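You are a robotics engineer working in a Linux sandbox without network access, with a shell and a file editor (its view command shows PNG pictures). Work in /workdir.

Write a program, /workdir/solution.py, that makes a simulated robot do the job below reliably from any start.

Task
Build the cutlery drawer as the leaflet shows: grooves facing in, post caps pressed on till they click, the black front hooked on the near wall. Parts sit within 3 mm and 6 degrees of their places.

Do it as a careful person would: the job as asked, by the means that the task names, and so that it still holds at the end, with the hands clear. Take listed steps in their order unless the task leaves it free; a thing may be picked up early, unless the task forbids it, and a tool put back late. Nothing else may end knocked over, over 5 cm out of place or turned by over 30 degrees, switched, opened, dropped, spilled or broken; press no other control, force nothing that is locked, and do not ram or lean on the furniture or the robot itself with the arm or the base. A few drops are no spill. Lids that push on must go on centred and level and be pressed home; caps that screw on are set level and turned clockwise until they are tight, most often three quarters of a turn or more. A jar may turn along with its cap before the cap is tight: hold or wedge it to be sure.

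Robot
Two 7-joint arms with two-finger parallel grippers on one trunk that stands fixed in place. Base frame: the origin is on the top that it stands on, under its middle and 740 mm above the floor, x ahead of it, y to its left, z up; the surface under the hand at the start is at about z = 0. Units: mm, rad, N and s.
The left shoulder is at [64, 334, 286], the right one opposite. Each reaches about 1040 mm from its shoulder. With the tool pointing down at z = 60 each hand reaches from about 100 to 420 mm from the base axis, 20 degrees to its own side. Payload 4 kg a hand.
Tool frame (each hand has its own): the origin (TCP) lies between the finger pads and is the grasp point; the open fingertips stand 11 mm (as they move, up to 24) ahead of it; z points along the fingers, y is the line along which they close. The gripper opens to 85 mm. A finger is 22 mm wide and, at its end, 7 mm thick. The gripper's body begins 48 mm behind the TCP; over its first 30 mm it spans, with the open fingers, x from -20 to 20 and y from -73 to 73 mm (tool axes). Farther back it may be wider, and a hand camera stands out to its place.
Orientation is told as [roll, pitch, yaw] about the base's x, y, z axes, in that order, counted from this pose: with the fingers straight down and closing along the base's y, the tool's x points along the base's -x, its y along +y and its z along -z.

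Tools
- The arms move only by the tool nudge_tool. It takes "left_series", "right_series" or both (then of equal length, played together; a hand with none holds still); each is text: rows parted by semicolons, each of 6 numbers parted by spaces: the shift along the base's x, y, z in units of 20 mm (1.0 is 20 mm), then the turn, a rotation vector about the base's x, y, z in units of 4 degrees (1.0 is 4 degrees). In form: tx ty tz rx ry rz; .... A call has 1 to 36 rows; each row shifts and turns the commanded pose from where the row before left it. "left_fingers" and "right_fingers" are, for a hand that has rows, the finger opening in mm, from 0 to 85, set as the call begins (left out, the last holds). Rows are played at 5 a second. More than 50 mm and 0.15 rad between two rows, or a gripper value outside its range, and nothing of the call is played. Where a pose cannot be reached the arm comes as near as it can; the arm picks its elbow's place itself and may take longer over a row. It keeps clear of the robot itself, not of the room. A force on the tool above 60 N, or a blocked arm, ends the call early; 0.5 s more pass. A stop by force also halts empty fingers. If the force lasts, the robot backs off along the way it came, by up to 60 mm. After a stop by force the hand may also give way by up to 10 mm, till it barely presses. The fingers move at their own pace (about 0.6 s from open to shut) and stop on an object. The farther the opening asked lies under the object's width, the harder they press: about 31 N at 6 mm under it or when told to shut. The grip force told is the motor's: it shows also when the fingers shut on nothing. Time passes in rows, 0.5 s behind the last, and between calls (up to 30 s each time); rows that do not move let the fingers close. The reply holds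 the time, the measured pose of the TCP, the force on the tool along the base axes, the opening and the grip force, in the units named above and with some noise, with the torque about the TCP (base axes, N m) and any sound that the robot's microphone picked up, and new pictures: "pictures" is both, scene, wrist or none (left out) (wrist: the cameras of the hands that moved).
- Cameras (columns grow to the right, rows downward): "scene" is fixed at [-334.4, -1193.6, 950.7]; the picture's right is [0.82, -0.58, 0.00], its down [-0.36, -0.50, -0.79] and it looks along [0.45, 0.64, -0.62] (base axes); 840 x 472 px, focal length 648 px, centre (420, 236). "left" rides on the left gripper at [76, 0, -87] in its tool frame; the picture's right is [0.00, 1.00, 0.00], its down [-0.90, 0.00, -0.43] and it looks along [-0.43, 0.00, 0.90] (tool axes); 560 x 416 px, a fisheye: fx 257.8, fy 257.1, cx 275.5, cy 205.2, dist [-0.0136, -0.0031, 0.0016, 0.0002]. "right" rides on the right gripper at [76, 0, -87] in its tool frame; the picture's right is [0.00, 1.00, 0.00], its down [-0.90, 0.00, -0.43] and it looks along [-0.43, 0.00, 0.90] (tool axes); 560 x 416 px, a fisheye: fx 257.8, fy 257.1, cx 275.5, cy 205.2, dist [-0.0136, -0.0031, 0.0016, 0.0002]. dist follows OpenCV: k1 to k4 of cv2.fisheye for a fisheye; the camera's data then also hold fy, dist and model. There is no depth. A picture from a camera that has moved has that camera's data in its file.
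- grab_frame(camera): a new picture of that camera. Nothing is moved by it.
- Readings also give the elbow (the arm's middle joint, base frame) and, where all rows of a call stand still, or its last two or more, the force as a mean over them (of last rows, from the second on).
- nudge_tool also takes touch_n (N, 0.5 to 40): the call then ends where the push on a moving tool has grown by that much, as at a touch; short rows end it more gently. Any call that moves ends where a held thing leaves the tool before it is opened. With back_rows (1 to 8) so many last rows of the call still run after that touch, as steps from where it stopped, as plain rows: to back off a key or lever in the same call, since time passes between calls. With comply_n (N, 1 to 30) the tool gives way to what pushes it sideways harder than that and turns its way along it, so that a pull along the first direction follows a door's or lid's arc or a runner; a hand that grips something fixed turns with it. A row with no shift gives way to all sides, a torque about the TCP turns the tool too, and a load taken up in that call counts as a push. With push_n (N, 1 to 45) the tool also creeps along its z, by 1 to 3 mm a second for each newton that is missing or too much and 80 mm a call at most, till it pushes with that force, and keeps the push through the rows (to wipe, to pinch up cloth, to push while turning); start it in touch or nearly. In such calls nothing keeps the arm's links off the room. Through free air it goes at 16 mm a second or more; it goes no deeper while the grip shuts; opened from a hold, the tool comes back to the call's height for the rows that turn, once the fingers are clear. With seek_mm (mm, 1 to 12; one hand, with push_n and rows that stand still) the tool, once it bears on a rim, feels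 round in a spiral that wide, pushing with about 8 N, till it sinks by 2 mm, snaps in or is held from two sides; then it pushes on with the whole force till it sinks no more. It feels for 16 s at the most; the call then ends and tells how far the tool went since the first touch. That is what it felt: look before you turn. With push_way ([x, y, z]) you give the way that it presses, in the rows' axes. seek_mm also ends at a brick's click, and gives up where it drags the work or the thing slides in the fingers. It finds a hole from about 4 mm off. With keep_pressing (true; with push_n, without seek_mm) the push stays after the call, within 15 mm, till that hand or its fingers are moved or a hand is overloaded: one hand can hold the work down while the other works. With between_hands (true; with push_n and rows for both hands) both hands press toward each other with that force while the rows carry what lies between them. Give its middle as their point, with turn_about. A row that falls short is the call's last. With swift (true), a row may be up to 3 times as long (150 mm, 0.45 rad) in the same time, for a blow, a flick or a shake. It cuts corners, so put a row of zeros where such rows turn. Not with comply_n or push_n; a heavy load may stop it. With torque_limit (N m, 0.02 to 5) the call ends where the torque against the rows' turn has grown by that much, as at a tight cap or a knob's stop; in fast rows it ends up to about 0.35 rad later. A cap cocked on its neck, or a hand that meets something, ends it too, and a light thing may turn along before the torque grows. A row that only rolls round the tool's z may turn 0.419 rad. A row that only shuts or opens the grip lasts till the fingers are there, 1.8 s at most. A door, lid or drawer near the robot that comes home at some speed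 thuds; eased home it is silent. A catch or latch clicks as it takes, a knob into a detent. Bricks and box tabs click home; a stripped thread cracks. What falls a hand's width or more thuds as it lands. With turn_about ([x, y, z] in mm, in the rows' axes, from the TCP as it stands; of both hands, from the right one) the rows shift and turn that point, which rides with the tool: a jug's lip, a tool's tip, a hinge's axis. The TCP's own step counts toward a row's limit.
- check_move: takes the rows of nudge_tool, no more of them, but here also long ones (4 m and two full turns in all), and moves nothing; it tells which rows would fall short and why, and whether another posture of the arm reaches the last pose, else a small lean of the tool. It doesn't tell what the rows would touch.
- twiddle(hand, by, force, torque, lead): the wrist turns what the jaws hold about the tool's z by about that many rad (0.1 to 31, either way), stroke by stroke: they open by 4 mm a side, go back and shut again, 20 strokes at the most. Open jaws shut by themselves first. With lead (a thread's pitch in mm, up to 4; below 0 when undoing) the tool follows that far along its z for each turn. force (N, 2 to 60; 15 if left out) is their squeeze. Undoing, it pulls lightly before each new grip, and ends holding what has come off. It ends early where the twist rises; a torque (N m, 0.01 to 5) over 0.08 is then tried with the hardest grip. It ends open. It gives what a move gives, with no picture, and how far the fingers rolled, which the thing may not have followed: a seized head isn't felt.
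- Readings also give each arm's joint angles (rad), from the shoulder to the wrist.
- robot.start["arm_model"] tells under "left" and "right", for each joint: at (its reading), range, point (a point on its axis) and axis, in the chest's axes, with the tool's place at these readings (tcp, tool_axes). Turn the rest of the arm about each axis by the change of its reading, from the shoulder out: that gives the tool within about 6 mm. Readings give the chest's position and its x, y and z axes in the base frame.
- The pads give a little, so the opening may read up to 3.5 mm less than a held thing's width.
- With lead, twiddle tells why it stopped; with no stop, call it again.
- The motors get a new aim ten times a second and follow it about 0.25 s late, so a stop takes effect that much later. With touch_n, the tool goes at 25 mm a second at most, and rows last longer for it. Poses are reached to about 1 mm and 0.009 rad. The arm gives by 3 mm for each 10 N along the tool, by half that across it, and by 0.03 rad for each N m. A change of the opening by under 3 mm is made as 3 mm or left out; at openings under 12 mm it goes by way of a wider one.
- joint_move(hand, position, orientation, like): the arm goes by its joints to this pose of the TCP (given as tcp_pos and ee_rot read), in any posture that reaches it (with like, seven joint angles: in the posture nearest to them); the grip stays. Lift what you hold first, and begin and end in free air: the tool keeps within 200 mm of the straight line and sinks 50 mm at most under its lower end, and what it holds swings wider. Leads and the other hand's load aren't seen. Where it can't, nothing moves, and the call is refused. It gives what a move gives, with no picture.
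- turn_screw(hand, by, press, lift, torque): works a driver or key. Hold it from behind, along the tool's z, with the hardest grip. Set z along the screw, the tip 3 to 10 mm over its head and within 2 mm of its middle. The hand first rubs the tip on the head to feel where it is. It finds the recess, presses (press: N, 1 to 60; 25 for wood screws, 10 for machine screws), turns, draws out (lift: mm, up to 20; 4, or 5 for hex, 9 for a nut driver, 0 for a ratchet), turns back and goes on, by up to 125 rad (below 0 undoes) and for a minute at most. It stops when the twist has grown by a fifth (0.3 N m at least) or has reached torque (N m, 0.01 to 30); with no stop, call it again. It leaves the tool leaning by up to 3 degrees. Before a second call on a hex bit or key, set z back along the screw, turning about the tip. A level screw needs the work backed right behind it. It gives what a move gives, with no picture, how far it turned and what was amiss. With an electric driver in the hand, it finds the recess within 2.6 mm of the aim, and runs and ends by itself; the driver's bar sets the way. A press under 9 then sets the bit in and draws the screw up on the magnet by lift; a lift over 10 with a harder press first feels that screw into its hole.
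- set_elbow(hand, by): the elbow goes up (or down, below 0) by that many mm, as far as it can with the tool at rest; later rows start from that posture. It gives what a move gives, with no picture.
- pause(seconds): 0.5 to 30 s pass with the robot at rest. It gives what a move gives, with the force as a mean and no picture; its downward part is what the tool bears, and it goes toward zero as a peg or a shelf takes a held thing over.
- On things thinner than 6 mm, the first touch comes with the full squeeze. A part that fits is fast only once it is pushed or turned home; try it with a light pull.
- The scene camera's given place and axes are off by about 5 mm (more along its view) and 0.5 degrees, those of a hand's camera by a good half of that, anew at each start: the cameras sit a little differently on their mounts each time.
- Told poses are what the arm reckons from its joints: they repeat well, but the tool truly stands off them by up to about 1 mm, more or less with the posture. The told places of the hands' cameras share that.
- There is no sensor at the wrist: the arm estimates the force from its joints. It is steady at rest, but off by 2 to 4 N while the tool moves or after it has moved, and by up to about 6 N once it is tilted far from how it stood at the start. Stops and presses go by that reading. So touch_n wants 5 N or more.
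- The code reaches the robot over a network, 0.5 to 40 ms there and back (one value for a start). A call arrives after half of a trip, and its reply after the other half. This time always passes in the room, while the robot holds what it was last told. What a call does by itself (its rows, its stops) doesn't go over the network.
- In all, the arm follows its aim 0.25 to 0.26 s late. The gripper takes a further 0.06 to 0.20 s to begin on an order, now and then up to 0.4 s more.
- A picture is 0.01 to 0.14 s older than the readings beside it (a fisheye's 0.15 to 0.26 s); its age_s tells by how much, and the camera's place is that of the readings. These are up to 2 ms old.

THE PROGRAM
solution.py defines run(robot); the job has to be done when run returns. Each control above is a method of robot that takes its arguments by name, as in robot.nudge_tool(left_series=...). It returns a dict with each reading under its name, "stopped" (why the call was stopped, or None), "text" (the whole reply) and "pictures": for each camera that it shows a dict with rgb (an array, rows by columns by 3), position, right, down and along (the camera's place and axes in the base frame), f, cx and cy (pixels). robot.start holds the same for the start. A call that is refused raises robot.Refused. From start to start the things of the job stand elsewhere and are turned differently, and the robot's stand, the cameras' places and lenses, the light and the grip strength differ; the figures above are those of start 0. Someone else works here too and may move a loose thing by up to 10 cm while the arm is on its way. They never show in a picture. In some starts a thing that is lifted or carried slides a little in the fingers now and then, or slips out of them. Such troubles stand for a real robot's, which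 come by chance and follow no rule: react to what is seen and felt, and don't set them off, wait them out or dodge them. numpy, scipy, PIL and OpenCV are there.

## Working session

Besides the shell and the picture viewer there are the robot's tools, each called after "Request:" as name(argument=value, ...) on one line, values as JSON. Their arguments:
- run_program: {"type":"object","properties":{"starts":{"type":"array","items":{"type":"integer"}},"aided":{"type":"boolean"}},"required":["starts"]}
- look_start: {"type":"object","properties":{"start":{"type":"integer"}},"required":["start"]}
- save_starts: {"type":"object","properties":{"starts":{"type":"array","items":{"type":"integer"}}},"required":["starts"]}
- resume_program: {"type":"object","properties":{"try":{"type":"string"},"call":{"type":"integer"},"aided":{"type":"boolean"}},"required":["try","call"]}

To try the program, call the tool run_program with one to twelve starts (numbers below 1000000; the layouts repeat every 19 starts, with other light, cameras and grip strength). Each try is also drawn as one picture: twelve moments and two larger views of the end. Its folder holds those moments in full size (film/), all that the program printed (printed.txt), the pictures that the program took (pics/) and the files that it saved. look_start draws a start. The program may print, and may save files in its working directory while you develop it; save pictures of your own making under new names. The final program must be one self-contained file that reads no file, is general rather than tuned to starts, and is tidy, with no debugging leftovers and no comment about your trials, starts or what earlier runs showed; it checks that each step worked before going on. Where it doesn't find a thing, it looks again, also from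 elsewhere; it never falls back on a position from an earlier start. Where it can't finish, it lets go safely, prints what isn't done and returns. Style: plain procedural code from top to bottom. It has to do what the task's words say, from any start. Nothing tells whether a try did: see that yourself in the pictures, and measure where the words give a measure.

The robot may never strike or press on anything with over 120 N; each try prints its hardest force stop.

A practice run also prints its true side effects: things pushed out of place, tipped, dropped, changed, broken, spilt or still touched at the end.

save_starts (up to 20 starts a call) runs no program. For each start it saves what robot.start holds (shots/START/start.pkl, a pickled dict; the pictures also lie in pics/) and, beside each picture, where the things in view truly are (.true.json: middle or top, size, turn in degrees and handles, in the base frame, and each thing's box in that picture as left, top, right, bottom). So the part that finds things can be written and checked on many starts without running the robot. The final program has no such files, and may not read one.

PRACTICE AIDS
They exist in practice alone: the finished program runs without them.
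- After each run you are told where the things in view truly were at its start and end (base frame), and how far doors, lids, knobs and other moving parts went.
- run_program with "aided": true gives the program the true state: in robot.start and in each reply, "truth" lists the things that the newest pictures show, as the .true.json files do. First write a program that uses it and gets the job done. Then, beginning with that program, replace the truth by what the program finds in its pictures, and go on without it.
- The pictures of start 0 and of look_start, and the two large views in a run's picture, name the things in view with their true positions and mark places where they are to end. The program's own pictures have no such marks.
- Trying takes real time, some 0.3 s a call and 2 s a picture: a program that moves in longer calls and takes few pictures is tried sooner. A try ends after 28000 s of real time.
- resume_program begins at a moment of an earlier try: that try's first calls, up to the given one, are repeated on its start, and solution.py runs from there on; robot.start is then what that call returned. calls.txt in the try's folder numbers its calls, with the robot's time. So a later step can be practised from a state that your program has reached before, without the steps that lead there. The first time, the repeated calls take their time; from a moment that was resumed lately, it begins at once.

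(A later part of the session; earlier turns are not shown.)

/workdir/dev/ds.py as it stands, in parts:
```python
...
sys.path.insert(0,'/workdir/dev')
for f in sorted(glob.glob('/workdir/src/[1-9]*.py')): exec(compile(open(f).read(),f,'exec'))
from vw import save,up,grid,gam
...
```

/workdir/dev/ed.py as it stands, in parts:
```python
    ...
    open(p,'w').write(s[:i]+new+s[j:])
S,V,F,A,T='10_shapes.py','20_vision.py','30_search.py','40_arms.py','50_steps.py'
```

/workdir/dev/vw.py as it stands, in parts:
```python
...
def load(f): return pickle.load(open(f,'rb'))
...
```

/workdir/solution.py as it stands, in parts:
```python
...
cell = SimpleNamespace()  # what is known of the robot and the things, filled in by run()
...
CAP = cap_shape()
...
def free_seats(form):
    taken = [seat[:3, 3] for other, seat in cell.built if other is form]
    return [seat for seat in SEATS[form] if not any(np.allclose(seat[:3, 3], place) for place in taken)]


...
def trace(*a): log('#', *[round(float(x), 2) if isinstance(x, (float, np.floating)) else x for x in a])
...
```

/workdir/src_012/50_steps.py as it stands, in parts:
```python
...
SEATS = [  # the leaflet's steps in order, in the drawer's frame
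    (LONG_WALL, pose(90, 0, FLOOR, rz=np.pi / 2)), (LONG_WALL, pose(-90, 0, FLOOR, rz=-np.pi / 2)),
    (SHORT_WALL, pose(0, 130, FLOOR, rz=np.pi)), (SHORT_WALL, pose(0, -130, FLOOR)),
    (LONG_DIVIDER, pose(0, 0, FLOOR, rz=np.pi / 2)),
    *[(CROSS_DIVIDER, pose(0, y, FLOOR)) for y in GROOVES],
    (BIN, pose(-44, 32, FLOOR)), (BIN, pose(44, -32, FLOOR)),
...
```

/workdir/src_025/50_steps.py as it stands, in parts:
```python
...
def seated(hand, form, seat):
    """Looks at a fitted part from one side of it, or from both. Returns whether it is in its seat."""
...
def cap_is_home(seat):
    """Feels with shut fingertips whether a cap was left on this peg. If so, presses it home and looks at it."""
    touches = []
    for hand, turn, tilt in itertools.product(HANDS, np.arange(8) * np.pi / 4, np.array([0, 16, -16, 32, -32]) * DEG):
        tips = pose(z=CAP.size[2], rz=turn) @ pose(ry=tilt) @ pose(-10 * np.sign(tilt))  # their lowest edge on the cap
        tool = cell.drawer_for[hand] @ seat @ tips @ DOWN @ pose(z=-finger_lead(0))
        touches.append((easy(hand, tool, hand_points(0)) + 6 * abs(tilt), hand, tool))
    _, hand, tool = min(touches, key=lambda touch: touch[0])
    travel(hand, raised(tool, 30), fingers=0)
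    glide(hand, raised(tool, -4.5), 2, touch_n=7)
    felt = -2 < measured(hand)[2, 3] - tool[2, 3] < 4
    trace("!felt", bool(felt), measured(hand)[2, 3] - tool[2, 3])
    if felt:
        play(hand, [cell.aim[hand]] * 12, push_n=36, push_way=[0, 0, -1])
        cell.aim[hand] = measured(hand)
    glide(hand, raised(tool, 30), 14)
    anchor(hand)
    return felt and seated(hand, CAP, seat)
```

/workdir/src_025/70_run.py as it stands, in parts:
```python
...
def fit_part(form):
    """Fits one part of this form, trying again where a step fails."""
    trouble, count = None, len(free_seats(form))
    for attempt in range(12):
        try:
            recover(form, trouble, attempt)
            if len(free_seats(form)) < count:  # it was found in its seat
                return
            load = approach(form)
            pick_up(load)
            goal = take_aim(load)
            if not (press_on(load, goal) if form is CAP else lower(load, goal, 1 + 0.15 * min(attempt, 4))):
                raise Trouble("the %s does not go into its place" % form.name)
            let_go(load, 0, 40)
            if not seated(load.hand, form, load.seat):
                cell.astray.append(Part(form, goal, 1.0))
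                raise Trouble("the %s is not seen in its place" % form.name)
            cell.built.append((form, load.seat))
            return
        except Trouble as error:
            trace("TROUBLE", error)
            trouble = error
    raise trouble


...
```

Request:
resume_program(try="025_start132", call=459, aided=true)

```text
start 132: the program ran to its end; ended at 914 s after 13 calls; force stops 0; side effects: none; picture: runs/026_start132/film.png
truly, at the start (base frame, mm): long drawer wall middle [290.0, 45.0, 34.0], turned -90.0 degrees; short drawer wall middle [260.0, -480.0, 34.0], turned 180.0 degrees; drawer bin middle [414.0, -518.0, 28.0], turned 13.0 degrees; long drawer wall middle [345.0, 45.0, 34.0], turned -90.0 degrees; short drawer wall middle [260.0, -524.0, 34.0], turned 180.0 degrees; drawer bin middle [408.0, -734.0, 28.0], turned -149.0 degrees; long divider middle [400.0, 45.0, 25.0], turned -90.0 degrees; cross divider middle [260.0, -568.0, 25.0], turned 0.0 degrees; cross divider middle [260.0, -612.0, 25.0], turned 0.0 degrees; cross divider middle [260.0, -656.0, 25.0], turned 0.0 degrees; hook-on drawer front middle [212.0, 45.0, 44.0], turned -90.0 degrees; post cap middle [154.0, -163.0, 8.0], turned -162.0 degrees; post cap middle [202.0, -158.0, 8.0], turned -86.0 degrees; post cap middle [162.0, -265.0, 8.0], turned 36.0 degrees; post cap middle [150.0, -328.0, 8.0], turned -76.0 degrees; drawer leaflet middle [584.0, -20.0, 133.0], turned -90.0 degrees
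truly, at the end (base frame, mm): long drawer wall middle [430.0, -281.0, 42.0], turned -90.0 degrees; short drawer wall middle [341.0, -150.0, 42.0], turned 0.0 degrees; drawer bin middle [296.0, -248.0, 40.0], turned 90.0 degrees; long drawer wall middle [249.0, -280.0, 42.0], turned 90.0 degrees; short drawer wall middle [338.0, -411.0, 42.0], turned 180.0 degrees; drawer bin middle [383.0, -313.0, 40.0], turned -90.0 degrees; long divider middle [340.0, -281.0, 33.0], turned -91.0 degrees; cross divider middle [339.0, -345.0, 33.0], turned -1.0 degrees; cross divider middle [340.0, -280.0, 33.0], turned 0.0 degrees; cross divider middle [341.0, -217.0, 33.0], turned -1.0 degrees; hook-on drawer front middle [212.0, 45.0, 44.0], turned -90.0 degrees; post cap middle [249.0, -410.0, 81.0], turned 101.0 degrees; post cap middle [429.0, -411.0, 80.0], turned -143.0 degrees; post cap middle [251.0, -150.0, 80.0], turned 36.0 degrees; post cap middle [431.0, -151.0, 80.0], turned -17.0 degrees; drawer bottom middle [340.0, -280.0, 40.0], turned -90.0 degrees
[261.4, -410.3, 93.7] [-0.026, -0.347, -3.14] F [-2.3, 0.7, 2.5] M [0.02, -0.57, -0.1] w 23.5 ['the right tool went since the first touch: [2.8, -1.2, -15.2]', 'stopped in row 5 (right hand): it sank and bears again, or is held from two sides; the commanded pose is now the measured one']
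start {'name': 'post cap', 'centre': [249.0, -410.0, 81.0], 'yaw': 101.0, 'tilt': 0, 'foot_top_z': [73.0, 88.0]}
start {'name': 'drawer bottom', 'centre': [340.0, -280.0, 40.0], 'yaw': -90.0, 'tilt': 0, 'foot_top_z': [0.0, 80.0]}
still [261.4, -410.3, 93.7] [-0.024, -0.347, -3.142] F [-2.2, 0.0, 1.3] M [0.02, -0.52, -0.07] w 23.5 []
pull [261.4, -410.4, 93.7] [-0.026, -0.348, -3.14] F [-0.2, -0.4, 0.7] M [0.06, -0.27, -0.05] w 23.5 ["stopped in row 2 (right hand): the force on the tool changed by as much as was asked; the commanded pose now lies on the row's line, as far along as the tool got"]
pulled {'name': 'post cap', 'centre': [249.0, -410.0, 81.0], 'yaw': 101.0, 'tilt': 0, 'foot_top_z': [73.0, 88.0]}
pulled {'name': 'drawer bottom', 'centre': [340.0, -280.0, 40.0], 'yaw': -90.0, 'tilt': 0, 'foot_top_z': [0.0, 80.0]}
back [261.4, -410.3, 93.7] [-0.026, -0.348, -3.142] F [-0.6, -0.9, 1.0] M [-0.1, -0.29, -0.11] w 23.5 []
open [261.3, -410.3, 93.7] [-0.026, -0.348, -3.142] F [-0.4, 0.3, 0.9] M [0.06, -0.32, -0.04] w 40.5 []
up [261.3, -410.5, 134.4] [-0.024, -0.345, -3.141] F [-1.4, -1.1, -1.9] M [0.19, -0.32, -0.27] w 40.5 []
free {'name': 'post cap', 'centre': [249.0, -410.0, 81.0], 'yaw': 101.0, 'tilt': 0, 'foot_top_z': [73.0, 88.0]}
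free {'name': 'drawer bottom', 'centre': [340.0, -280.0, 40.0], 'yaw': -90.0, 'tilt': 0, 'foot_top_z': [0.0, 80.0]}
  feel [246.6, -409.3, 142.1] [0.0, -0.28, 3.135] F [-0.3, -0.7, -1.1] M [0.12, -0.29, -0.11] w 0.0 []
  feel [246.7, -409.7, 114.3] [-0.002, -0.28, 3.135] F [-0.7, -0.2, 1.7] M [0.01, -0.3, -0.11] w 0.0 ['heard: snap', "stopped in row 17 (right hand): the force on the tool changed by as much as was asked; the commanded pose now lies on the row's line, as far along as the tool got"]
  feel [246.9, -409.5, 113.9] [0.004, -0.277, 3.135] F [-2.9, 1.8, 34.4] M [0.06, -0.37, -0.1] w 0.0 []
  feel [245.9, -409.6, 131.3] [0.004, -0.276, 3.135] F [-2.6, -0.2, -0.5] M [0.04, -0.54, -0.08] w 0.0 []
True
pressed {'name': 'post cap', 'centre': [249.0, -410.0, 81.0], 'yaw': 101.0, 'tilt': 0, 'foot_top_z': [73.0, 88.0]}
pressed {'name': 'drawer bottom', 'centre': [340.0, -280.0, 40.0], 'yaw': -90.0, 'tilt': 0, 'foot_top_z': [0.0, 80.0]}
```

```bash
cd /workdir; for d in runs/024_start*; do echo -n "$d snaps: "; grep -c "heard: snap" $d/log.txt | tr '\n' ' '; grep -h -A1 -B1 '!felt' $d/log.txt | grep -o "heard: snap" | tr '\n' ' '; echo; done; ls runs/025_start122/pics | tail -4; ls runs/025_start130/pics | tail -4
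cat > /tmp/caps.py <<'EOF'
import json,glob,sys,numpy as np,cv2
def crops(run,P):
    out=[]
    for f in sorted(glob.glob(f'/workdir/runs/{run}/pics/*.json'))[-3:]:
        if 'true' in f: continue
        d=json.load(open(f)); 
        if 'dist' not in d: continue
        R=np.array([d['right'],d['down'],d['along']]); l=R@(np.array(P)-d['position'])
        r=np.hypot(l[0],l[1]); a=np.arctan2(r,l[2]); s=a*np.polyval(list(d['dist'][::-1])+[1],a*a)/r
        u,v=l[0]*s*d['f']+d['cx'],l[1]*s*d['fy']+d['cy']
        im=cv2.imread(f[:-5]+'.png'); im=cv2.copyMakeBorder(im,60,60,60,60,0)
        if 0<u<560 and 0<v<416:
            c=cv2.resize(im[int(v):int(v)+120,int(u):int(u)+120],(360,360),interpolation=cv2.INTER_CUBIC)
            c=(255*(c/255.)**0.7).astype(np.uint8); cv2.circle(c,(180,180),50,(255,0,255),1); out.append(c)
        else: out.append(np.zeros((360,360,3),np.uint8))
    return np.hstack(out)
cv2.imwrite('/workdir/dev/caps_check.png',np.vstack([crops('025_start122',(431,-150,87)),crops('025_start130',(480,40,87))]))
EOF
python /tmp/caps.py
```

```text
runs/024_start107 snaps: 4 
runs/024_start108 snaps: 4 heard: snap 
runs/024_start110 snaps: 4 heard: snap 
runs/024_start111 snaps: 4 heard: snap 
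runs/024_start113 snaps: 4 heard: snap 
runs/024_start115 snaps: 4 heard: snap 
runs/024_start116 snaps: 4 heard: snap 
runs/024_start117 snaps: 4 heard: snap 
runs/024_start118 snaps: 4 heard: snap 
runs/024_start119 snaps: 4 heard: snap 
runs/024_start120 snaps: 4 heard: snap 
runs/024_start121 snaps: 4 heard: snap 
545_left.json
545_left.png
555_left.json
555_left.png
516_left.json
516_left.png
526_left.json
526_left.png
```

View /workdir/dev/caps_check.png

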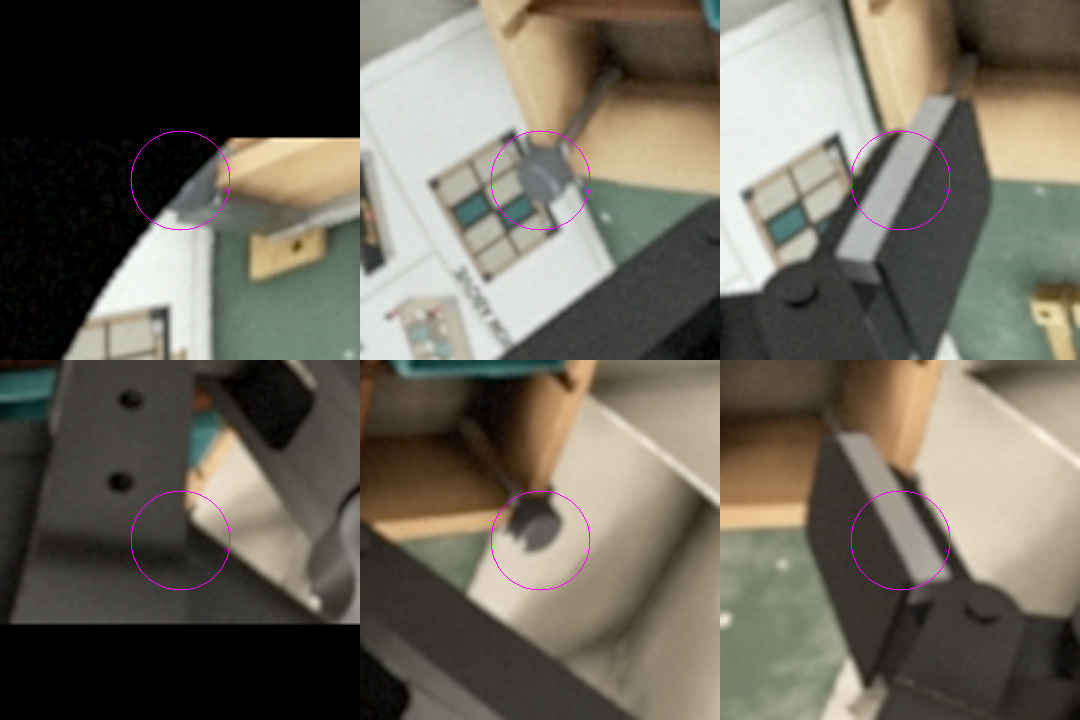

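```bash
cd /workdir && for r in 016 017 018 019 020 021 022 023 024; do for d in runs/${r}_start*; do [ -f $d/log.txt ] && echo -n "$(grep -c 'heard:.*\(snap\|click\)' $d/log.txt)/$(grep -c '===== 14' $d/log.txt) "; done; echo " <- $r"; done; cat runs/0{19,2}*_start*/log.txt | grep -o "heard: [a-z ,]*" | sort | uniq -c; cat runs/0{19,2}*_start*/log.txt | grep -v "heard: snap" | grep -c -i "snap\|click"
```

```text
4/1 4/1 4/1 4/1 0/0 0/0 4/1 0/0 4/1 4/1 4/1 4/1  <- 016
0/0 0/0  <- 017
0/0 0/0 0/0 0/0 0/0 0/0 0/0 0/0 0/0 0/0 0/0 0/0  <- 018
2/0 0/0 0/0 0/0 0/0 3/0 1/0 4/1 3/0 4/1 3/0 2/0  <- 019
4/1 3/1 4/1 4/1 4/1 2/0 0/0 4/1 4/1 4/1 4/1 4/1  <- 020
0/0  <- 021
4/1 4/1 4/1 4/1 4/1 4/1 4/1 4/1 4/1 4/1 4/1 4/1  <- 022
4/1 4/1 4/1 4/1 2/0 0/0 4/1 3/0 2/0 4/1 3/0 4/1  <- 023
4/1 4/1 4/1 4/1 4/1 4/1 4/1 4/1 4/1 4/1 4/1 4/1  <- 024
    198 heard: snap
     22 heard: thud
0
```

```bash
cd /workdir && ls shots | tr '\n' ' '; ls shots/3/pics; python - <<'EOF'
import json,glob
for k in range(19):
    for f in sorted(glob.glob(f'/workdir/shots/{k}/pics/*.true.json')):
        for t in json.load(open(f))['things']:
            if t['name']=='drawer leaflet': print(k,f[-18:],t['centre'],t.get('yaw'),t.get('box'))
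EOF
```

```text
0 1 10 11 12 13 14 15 16 17 18 2 3 4 5 6 7 8 9 000_left.json
000_left.png
000_left.true.json
000_right.json
000_right.png
000_right.true.json
000_scene.json
000_scene.png
000_scene.true.json
0 000_left.true.json [602.0, -77.0, 133.0] -91.0 [122, 167, 425, 339]
0 00_right.true.json [602.0, -77.0, 133.0] -91.0 [421, 250, 560, 413]
0 00_scene.true.json [602.0, -77.0, 133.0] -91.0 [391, 50, 540, 228]
2 000_left.true.json [568.0, 23.0, 133.0] -91.0 [96, 110, 510, 301]
2 00_right.true.json [568.0, 23.0, 133.0] -91.0 [392, 195, 562, 378]
2 00_scene.true.json [568.0, 23.0, 133.0] -91.0 [99, 89, 346, 331]
3 000_left.true.json [569.0, -70.0, 133.0] -94.0 [68, 207, 460, 421]
3 00_right.true.json [569.0, -70.0, 133.0] -94.0 [417, 173, 562, 391]
3 00_scene.true.json [569.0, -70.0, 133.0] -94.0 [364, 8, 536, 221]
5 000_left.true.json [591.0, 460.0, 133.0] -90.0 [92, 166, 423, 353]
5 00_right.true.json [591.0, 460.0, 133.0] -90.0 [346, 206, 560, 382]
5 00_scene.true.json [591.0, 460.0, 133.0] -90.0 [370, 8, 524, 191]
6 000_left.true.json [626.0, 472.0, 133.0] -93.0 [37, 168, 370, 373]
6 00_right.true.json [626.0, 472.0, 133.0] -93.0 [370, 213, 562, 398]
6 00_scene.true.json [626.0, 472.0, 133.0] -93.0 [113, 194, 361, 431]
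7 000_left.true.json [576.0, -10.0, 133.0] -95.0 [101, 110, 501, 314]
7 00_right.true.json [576.0, -10.0, 133.0] -95.0 [392, 181, 562, 355]
7 00_scene.true.json [576.0, -10.0, 133.0] -95.0 [121, 196, 353, 417]
8 000_left.true.json [584.0, 16.0, 133.0] -91.0 [170, 203, 453, 378]
8 00_right.true.json [584.0, 16.0, 133.0] -91.0 [412, 250, 560, 411]
8 00_scene.true.json [584.0, 16.0, 133.0] -91.0 [371, 13, 519, 183]
11 000_left.true.json [633.0, 410.0, 133.0] -86.0 [-5, 159, 331, 419]
11 00_right.true.json [633.0, 410.0, 133.0] -86.0 [331, 224, 562, 444]
11 00_scene.true.json [633.0, 410.0, 133.0] -86.0 [191, 164, 348, 335]
16 000_left.true.json [647.0, 396.0, 133.0] -89.0 [84, 208, 403, 399]
16 00_right.true.json [647.0, 396.0, 133.0] -89.0 [336, 227, 562, 427]
16 00_scene.true.json [647.0, 396.0, 133.0] -89.0 [188, 0, 418, 109]
18 000_left.true.json [584.0, -20.0, 133.0] -90.0 [82, 213, 452, 397]
18 00_right.true.json [584.0, -20.0, 133.0] -90.0 [417, 185, 562, 354]
18 00_scene.true.json [584.0, -20.0, 133.0] -90.0 [144, 109, 356, 335]
```

```bash
cd /workdir && python - <<'EOF'
import json,glob,cv2,numpy as np
ims=[]
for k in (0,2,3,5,6,7,8,11,16,18):
    f=f'/workdir/shots/{k}/pics/000_left'
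    b=[t['box'] for t in json.load(open(f+'.true.json'))['things'] if t['name']=='drawer leaflet'][0]
    im=cv2.imread(f+'.png')[max(b[1],0):b[3],max(b[0],0):b[2]]
    ims.append(cv2.resize(im,(520,290),interpolation=cv2.INTER_CUBIC))
ims+= [0*ims[0]]*2
cv2.imwrite('dev/leaf_check.png',np.vstack([np.hstack(ims[i:i+3]) for i in range(0,12,3)]))
EOF
```

```text
(no output)
```

View /workdir/dev/leaf_check.png

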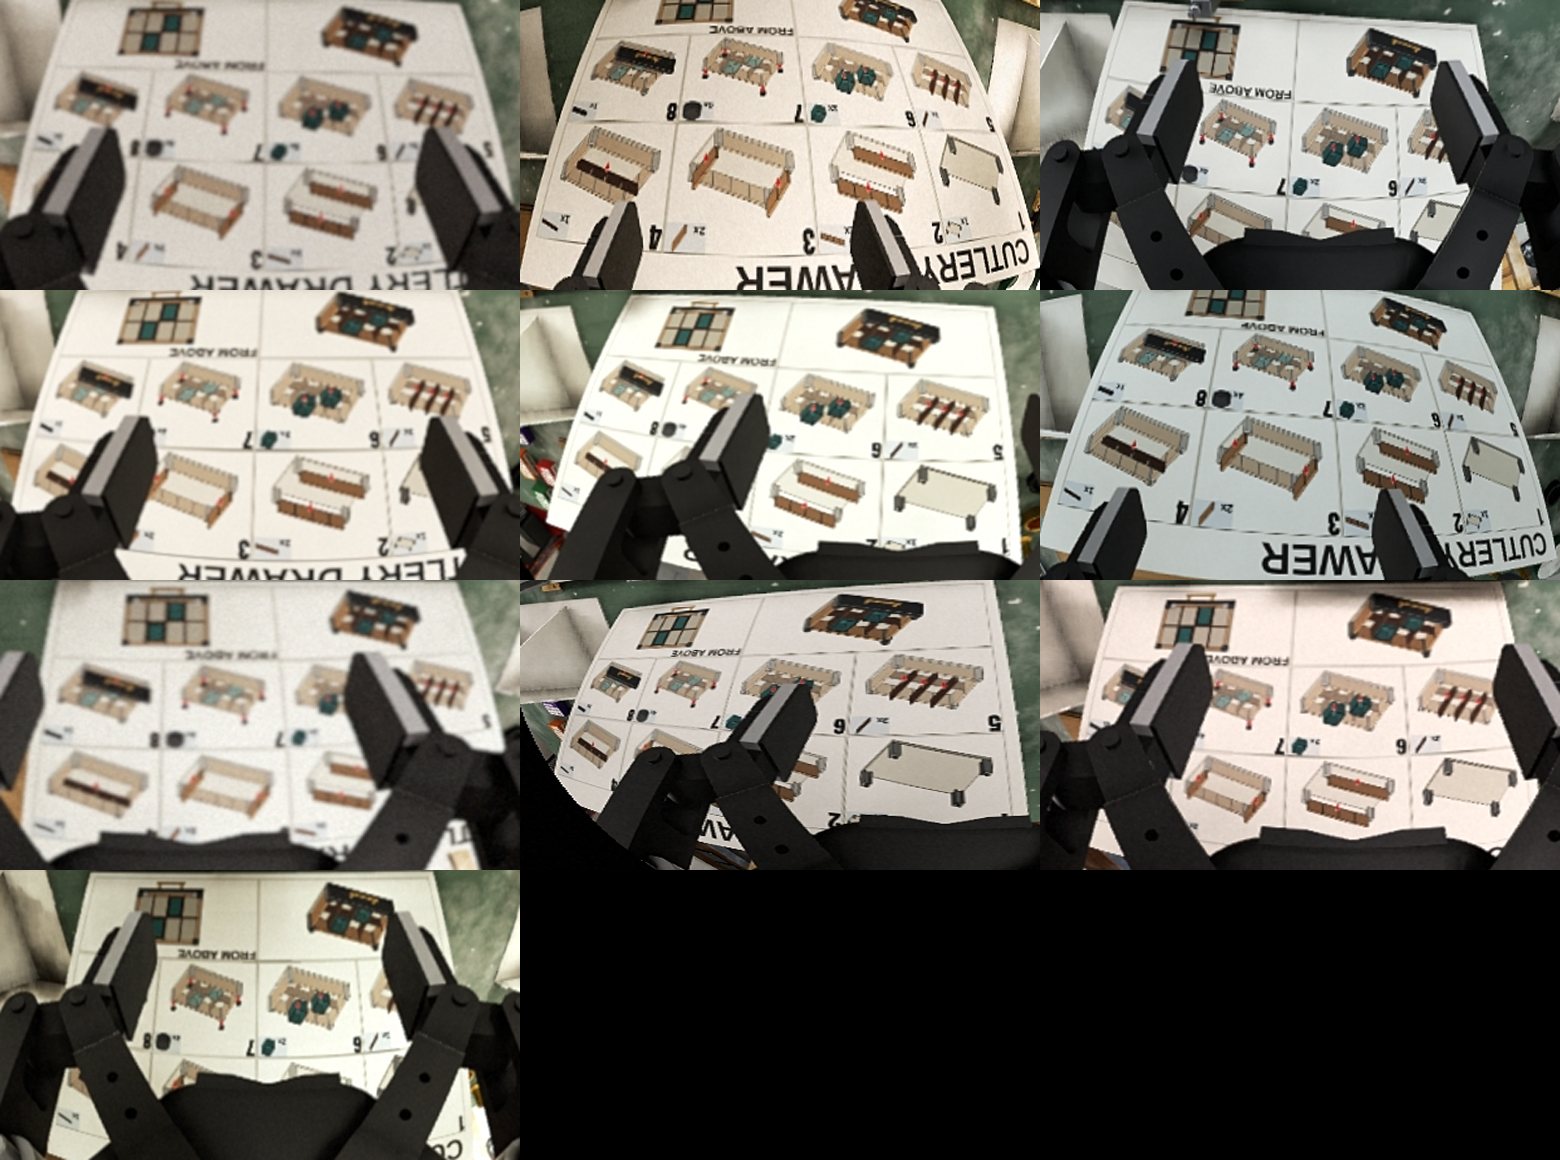

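```bash
cd /workdir && python - <<'EOF'
def rep(p,a,b):
    p='/workdir/src/'+p; s=open(p).read(); assert s.count(a)==1,(p,a,s.count(a)); open(p,'w').write(s.replace(a,b))
rep('50_steps.py','''    return felt and seated(hand, CAP, seat)''','''    clicked = cell.clicks > len(SEATS[CAP]) - len(free_seats(CAP))  # each cap clicks once
    return felt and clicked and seated(hand, CAP, seat)''')
rep('50_steps.py','''"""Feels with shut fingertips whether a cap was left on this peg. If so, presses it home and looks at it."""''',
 '''"""Feels with shut fingertips for a cap left on this peg and presses it. Returns whether it is there and home."""''')
rep('70_run.py','''            trace("TROUBLE", error)
''','''            trace("TROUBLE", error)
            print("Setback:", error)
''')
EOF
./mk.sh; python dev/lint.py solution.py; awk 'length>120 && !/trace\(/' src/*.py; cat dev/ev2.py | head -50
```

```text
unused globals ['_os', '_re']
undefined top form
undefined top y
undefined top x
unused in make_view {'ok'}
import sys,re,glob
def sh(s): return re.sub(r'\s+',' ',s).replace('[ ','[').replace('. ',' ').replace('.]',']').replace('.0,',',').replace('.0]',']').replace(', ',' ').replace(' ]',']').strip()
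AB={'long wall':'lw','short wall':'sw','long divider':'ld','cross divider':'cd','post cap':'pc','front':'f','bin':'b'}
for a in sys.argv[1:]:
  for d in sorted(glob.glob('/workdir/runs/%s*'%a)):
    out='--- '+d.split('/')[-1]; head=None; view=0
    for l in open(d+'/log.txt'):
        l=sh(l)
        for k,v in AB.items(): l=l.replace('the '+k,v).replace(k,v)
        w=l.split()
        if l.startswith('view'): view=w[1]
        elif l.startswith('====='): head='\n'+' '.join(w[1:3])+' t%d:'%float(w[3]); continue
        e=None
        if l.startswith('# !MODE'): out+=' '+w[2]
        elif l.startswith('# !DROP'): e='DROP'
        elif l.startswith('# !'): e=l[2:]
        elif l.startswith('# TROUBLE') and 'on purpose' not in l: e='<<'+l[10:].split(';')[0][:110]+'>>'
        elif l.startswith('# located'):
            m=re.findall(r'-?\d+\.?\d*',l); C=[float(x) for x in m[:3]]; e='\n   v%s L %s[%d %d %d] (%s %s %s) s%s'%(view,w[2],*C,*m[3:7])
        elif l.startswith('# truly'):
            m=re.findall(r'-?\d+\.?\d*',l); e='T d[%d %d %d] t%s z%s-%s'%(*[round(C[k]-float(m[k])) for k in range(3)],m[3],m[-2],m[-1])
        elif l.startswith('# rescue'): e='R:%s %s%d'%(w[2],w[3][0],float(w[4]))
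        elif l.startswith('# set down'): e='sd%.0f'%float(w[3])
        if e:
            if head: out+=head; head=None
            out+=' '+e
    print(out)
```

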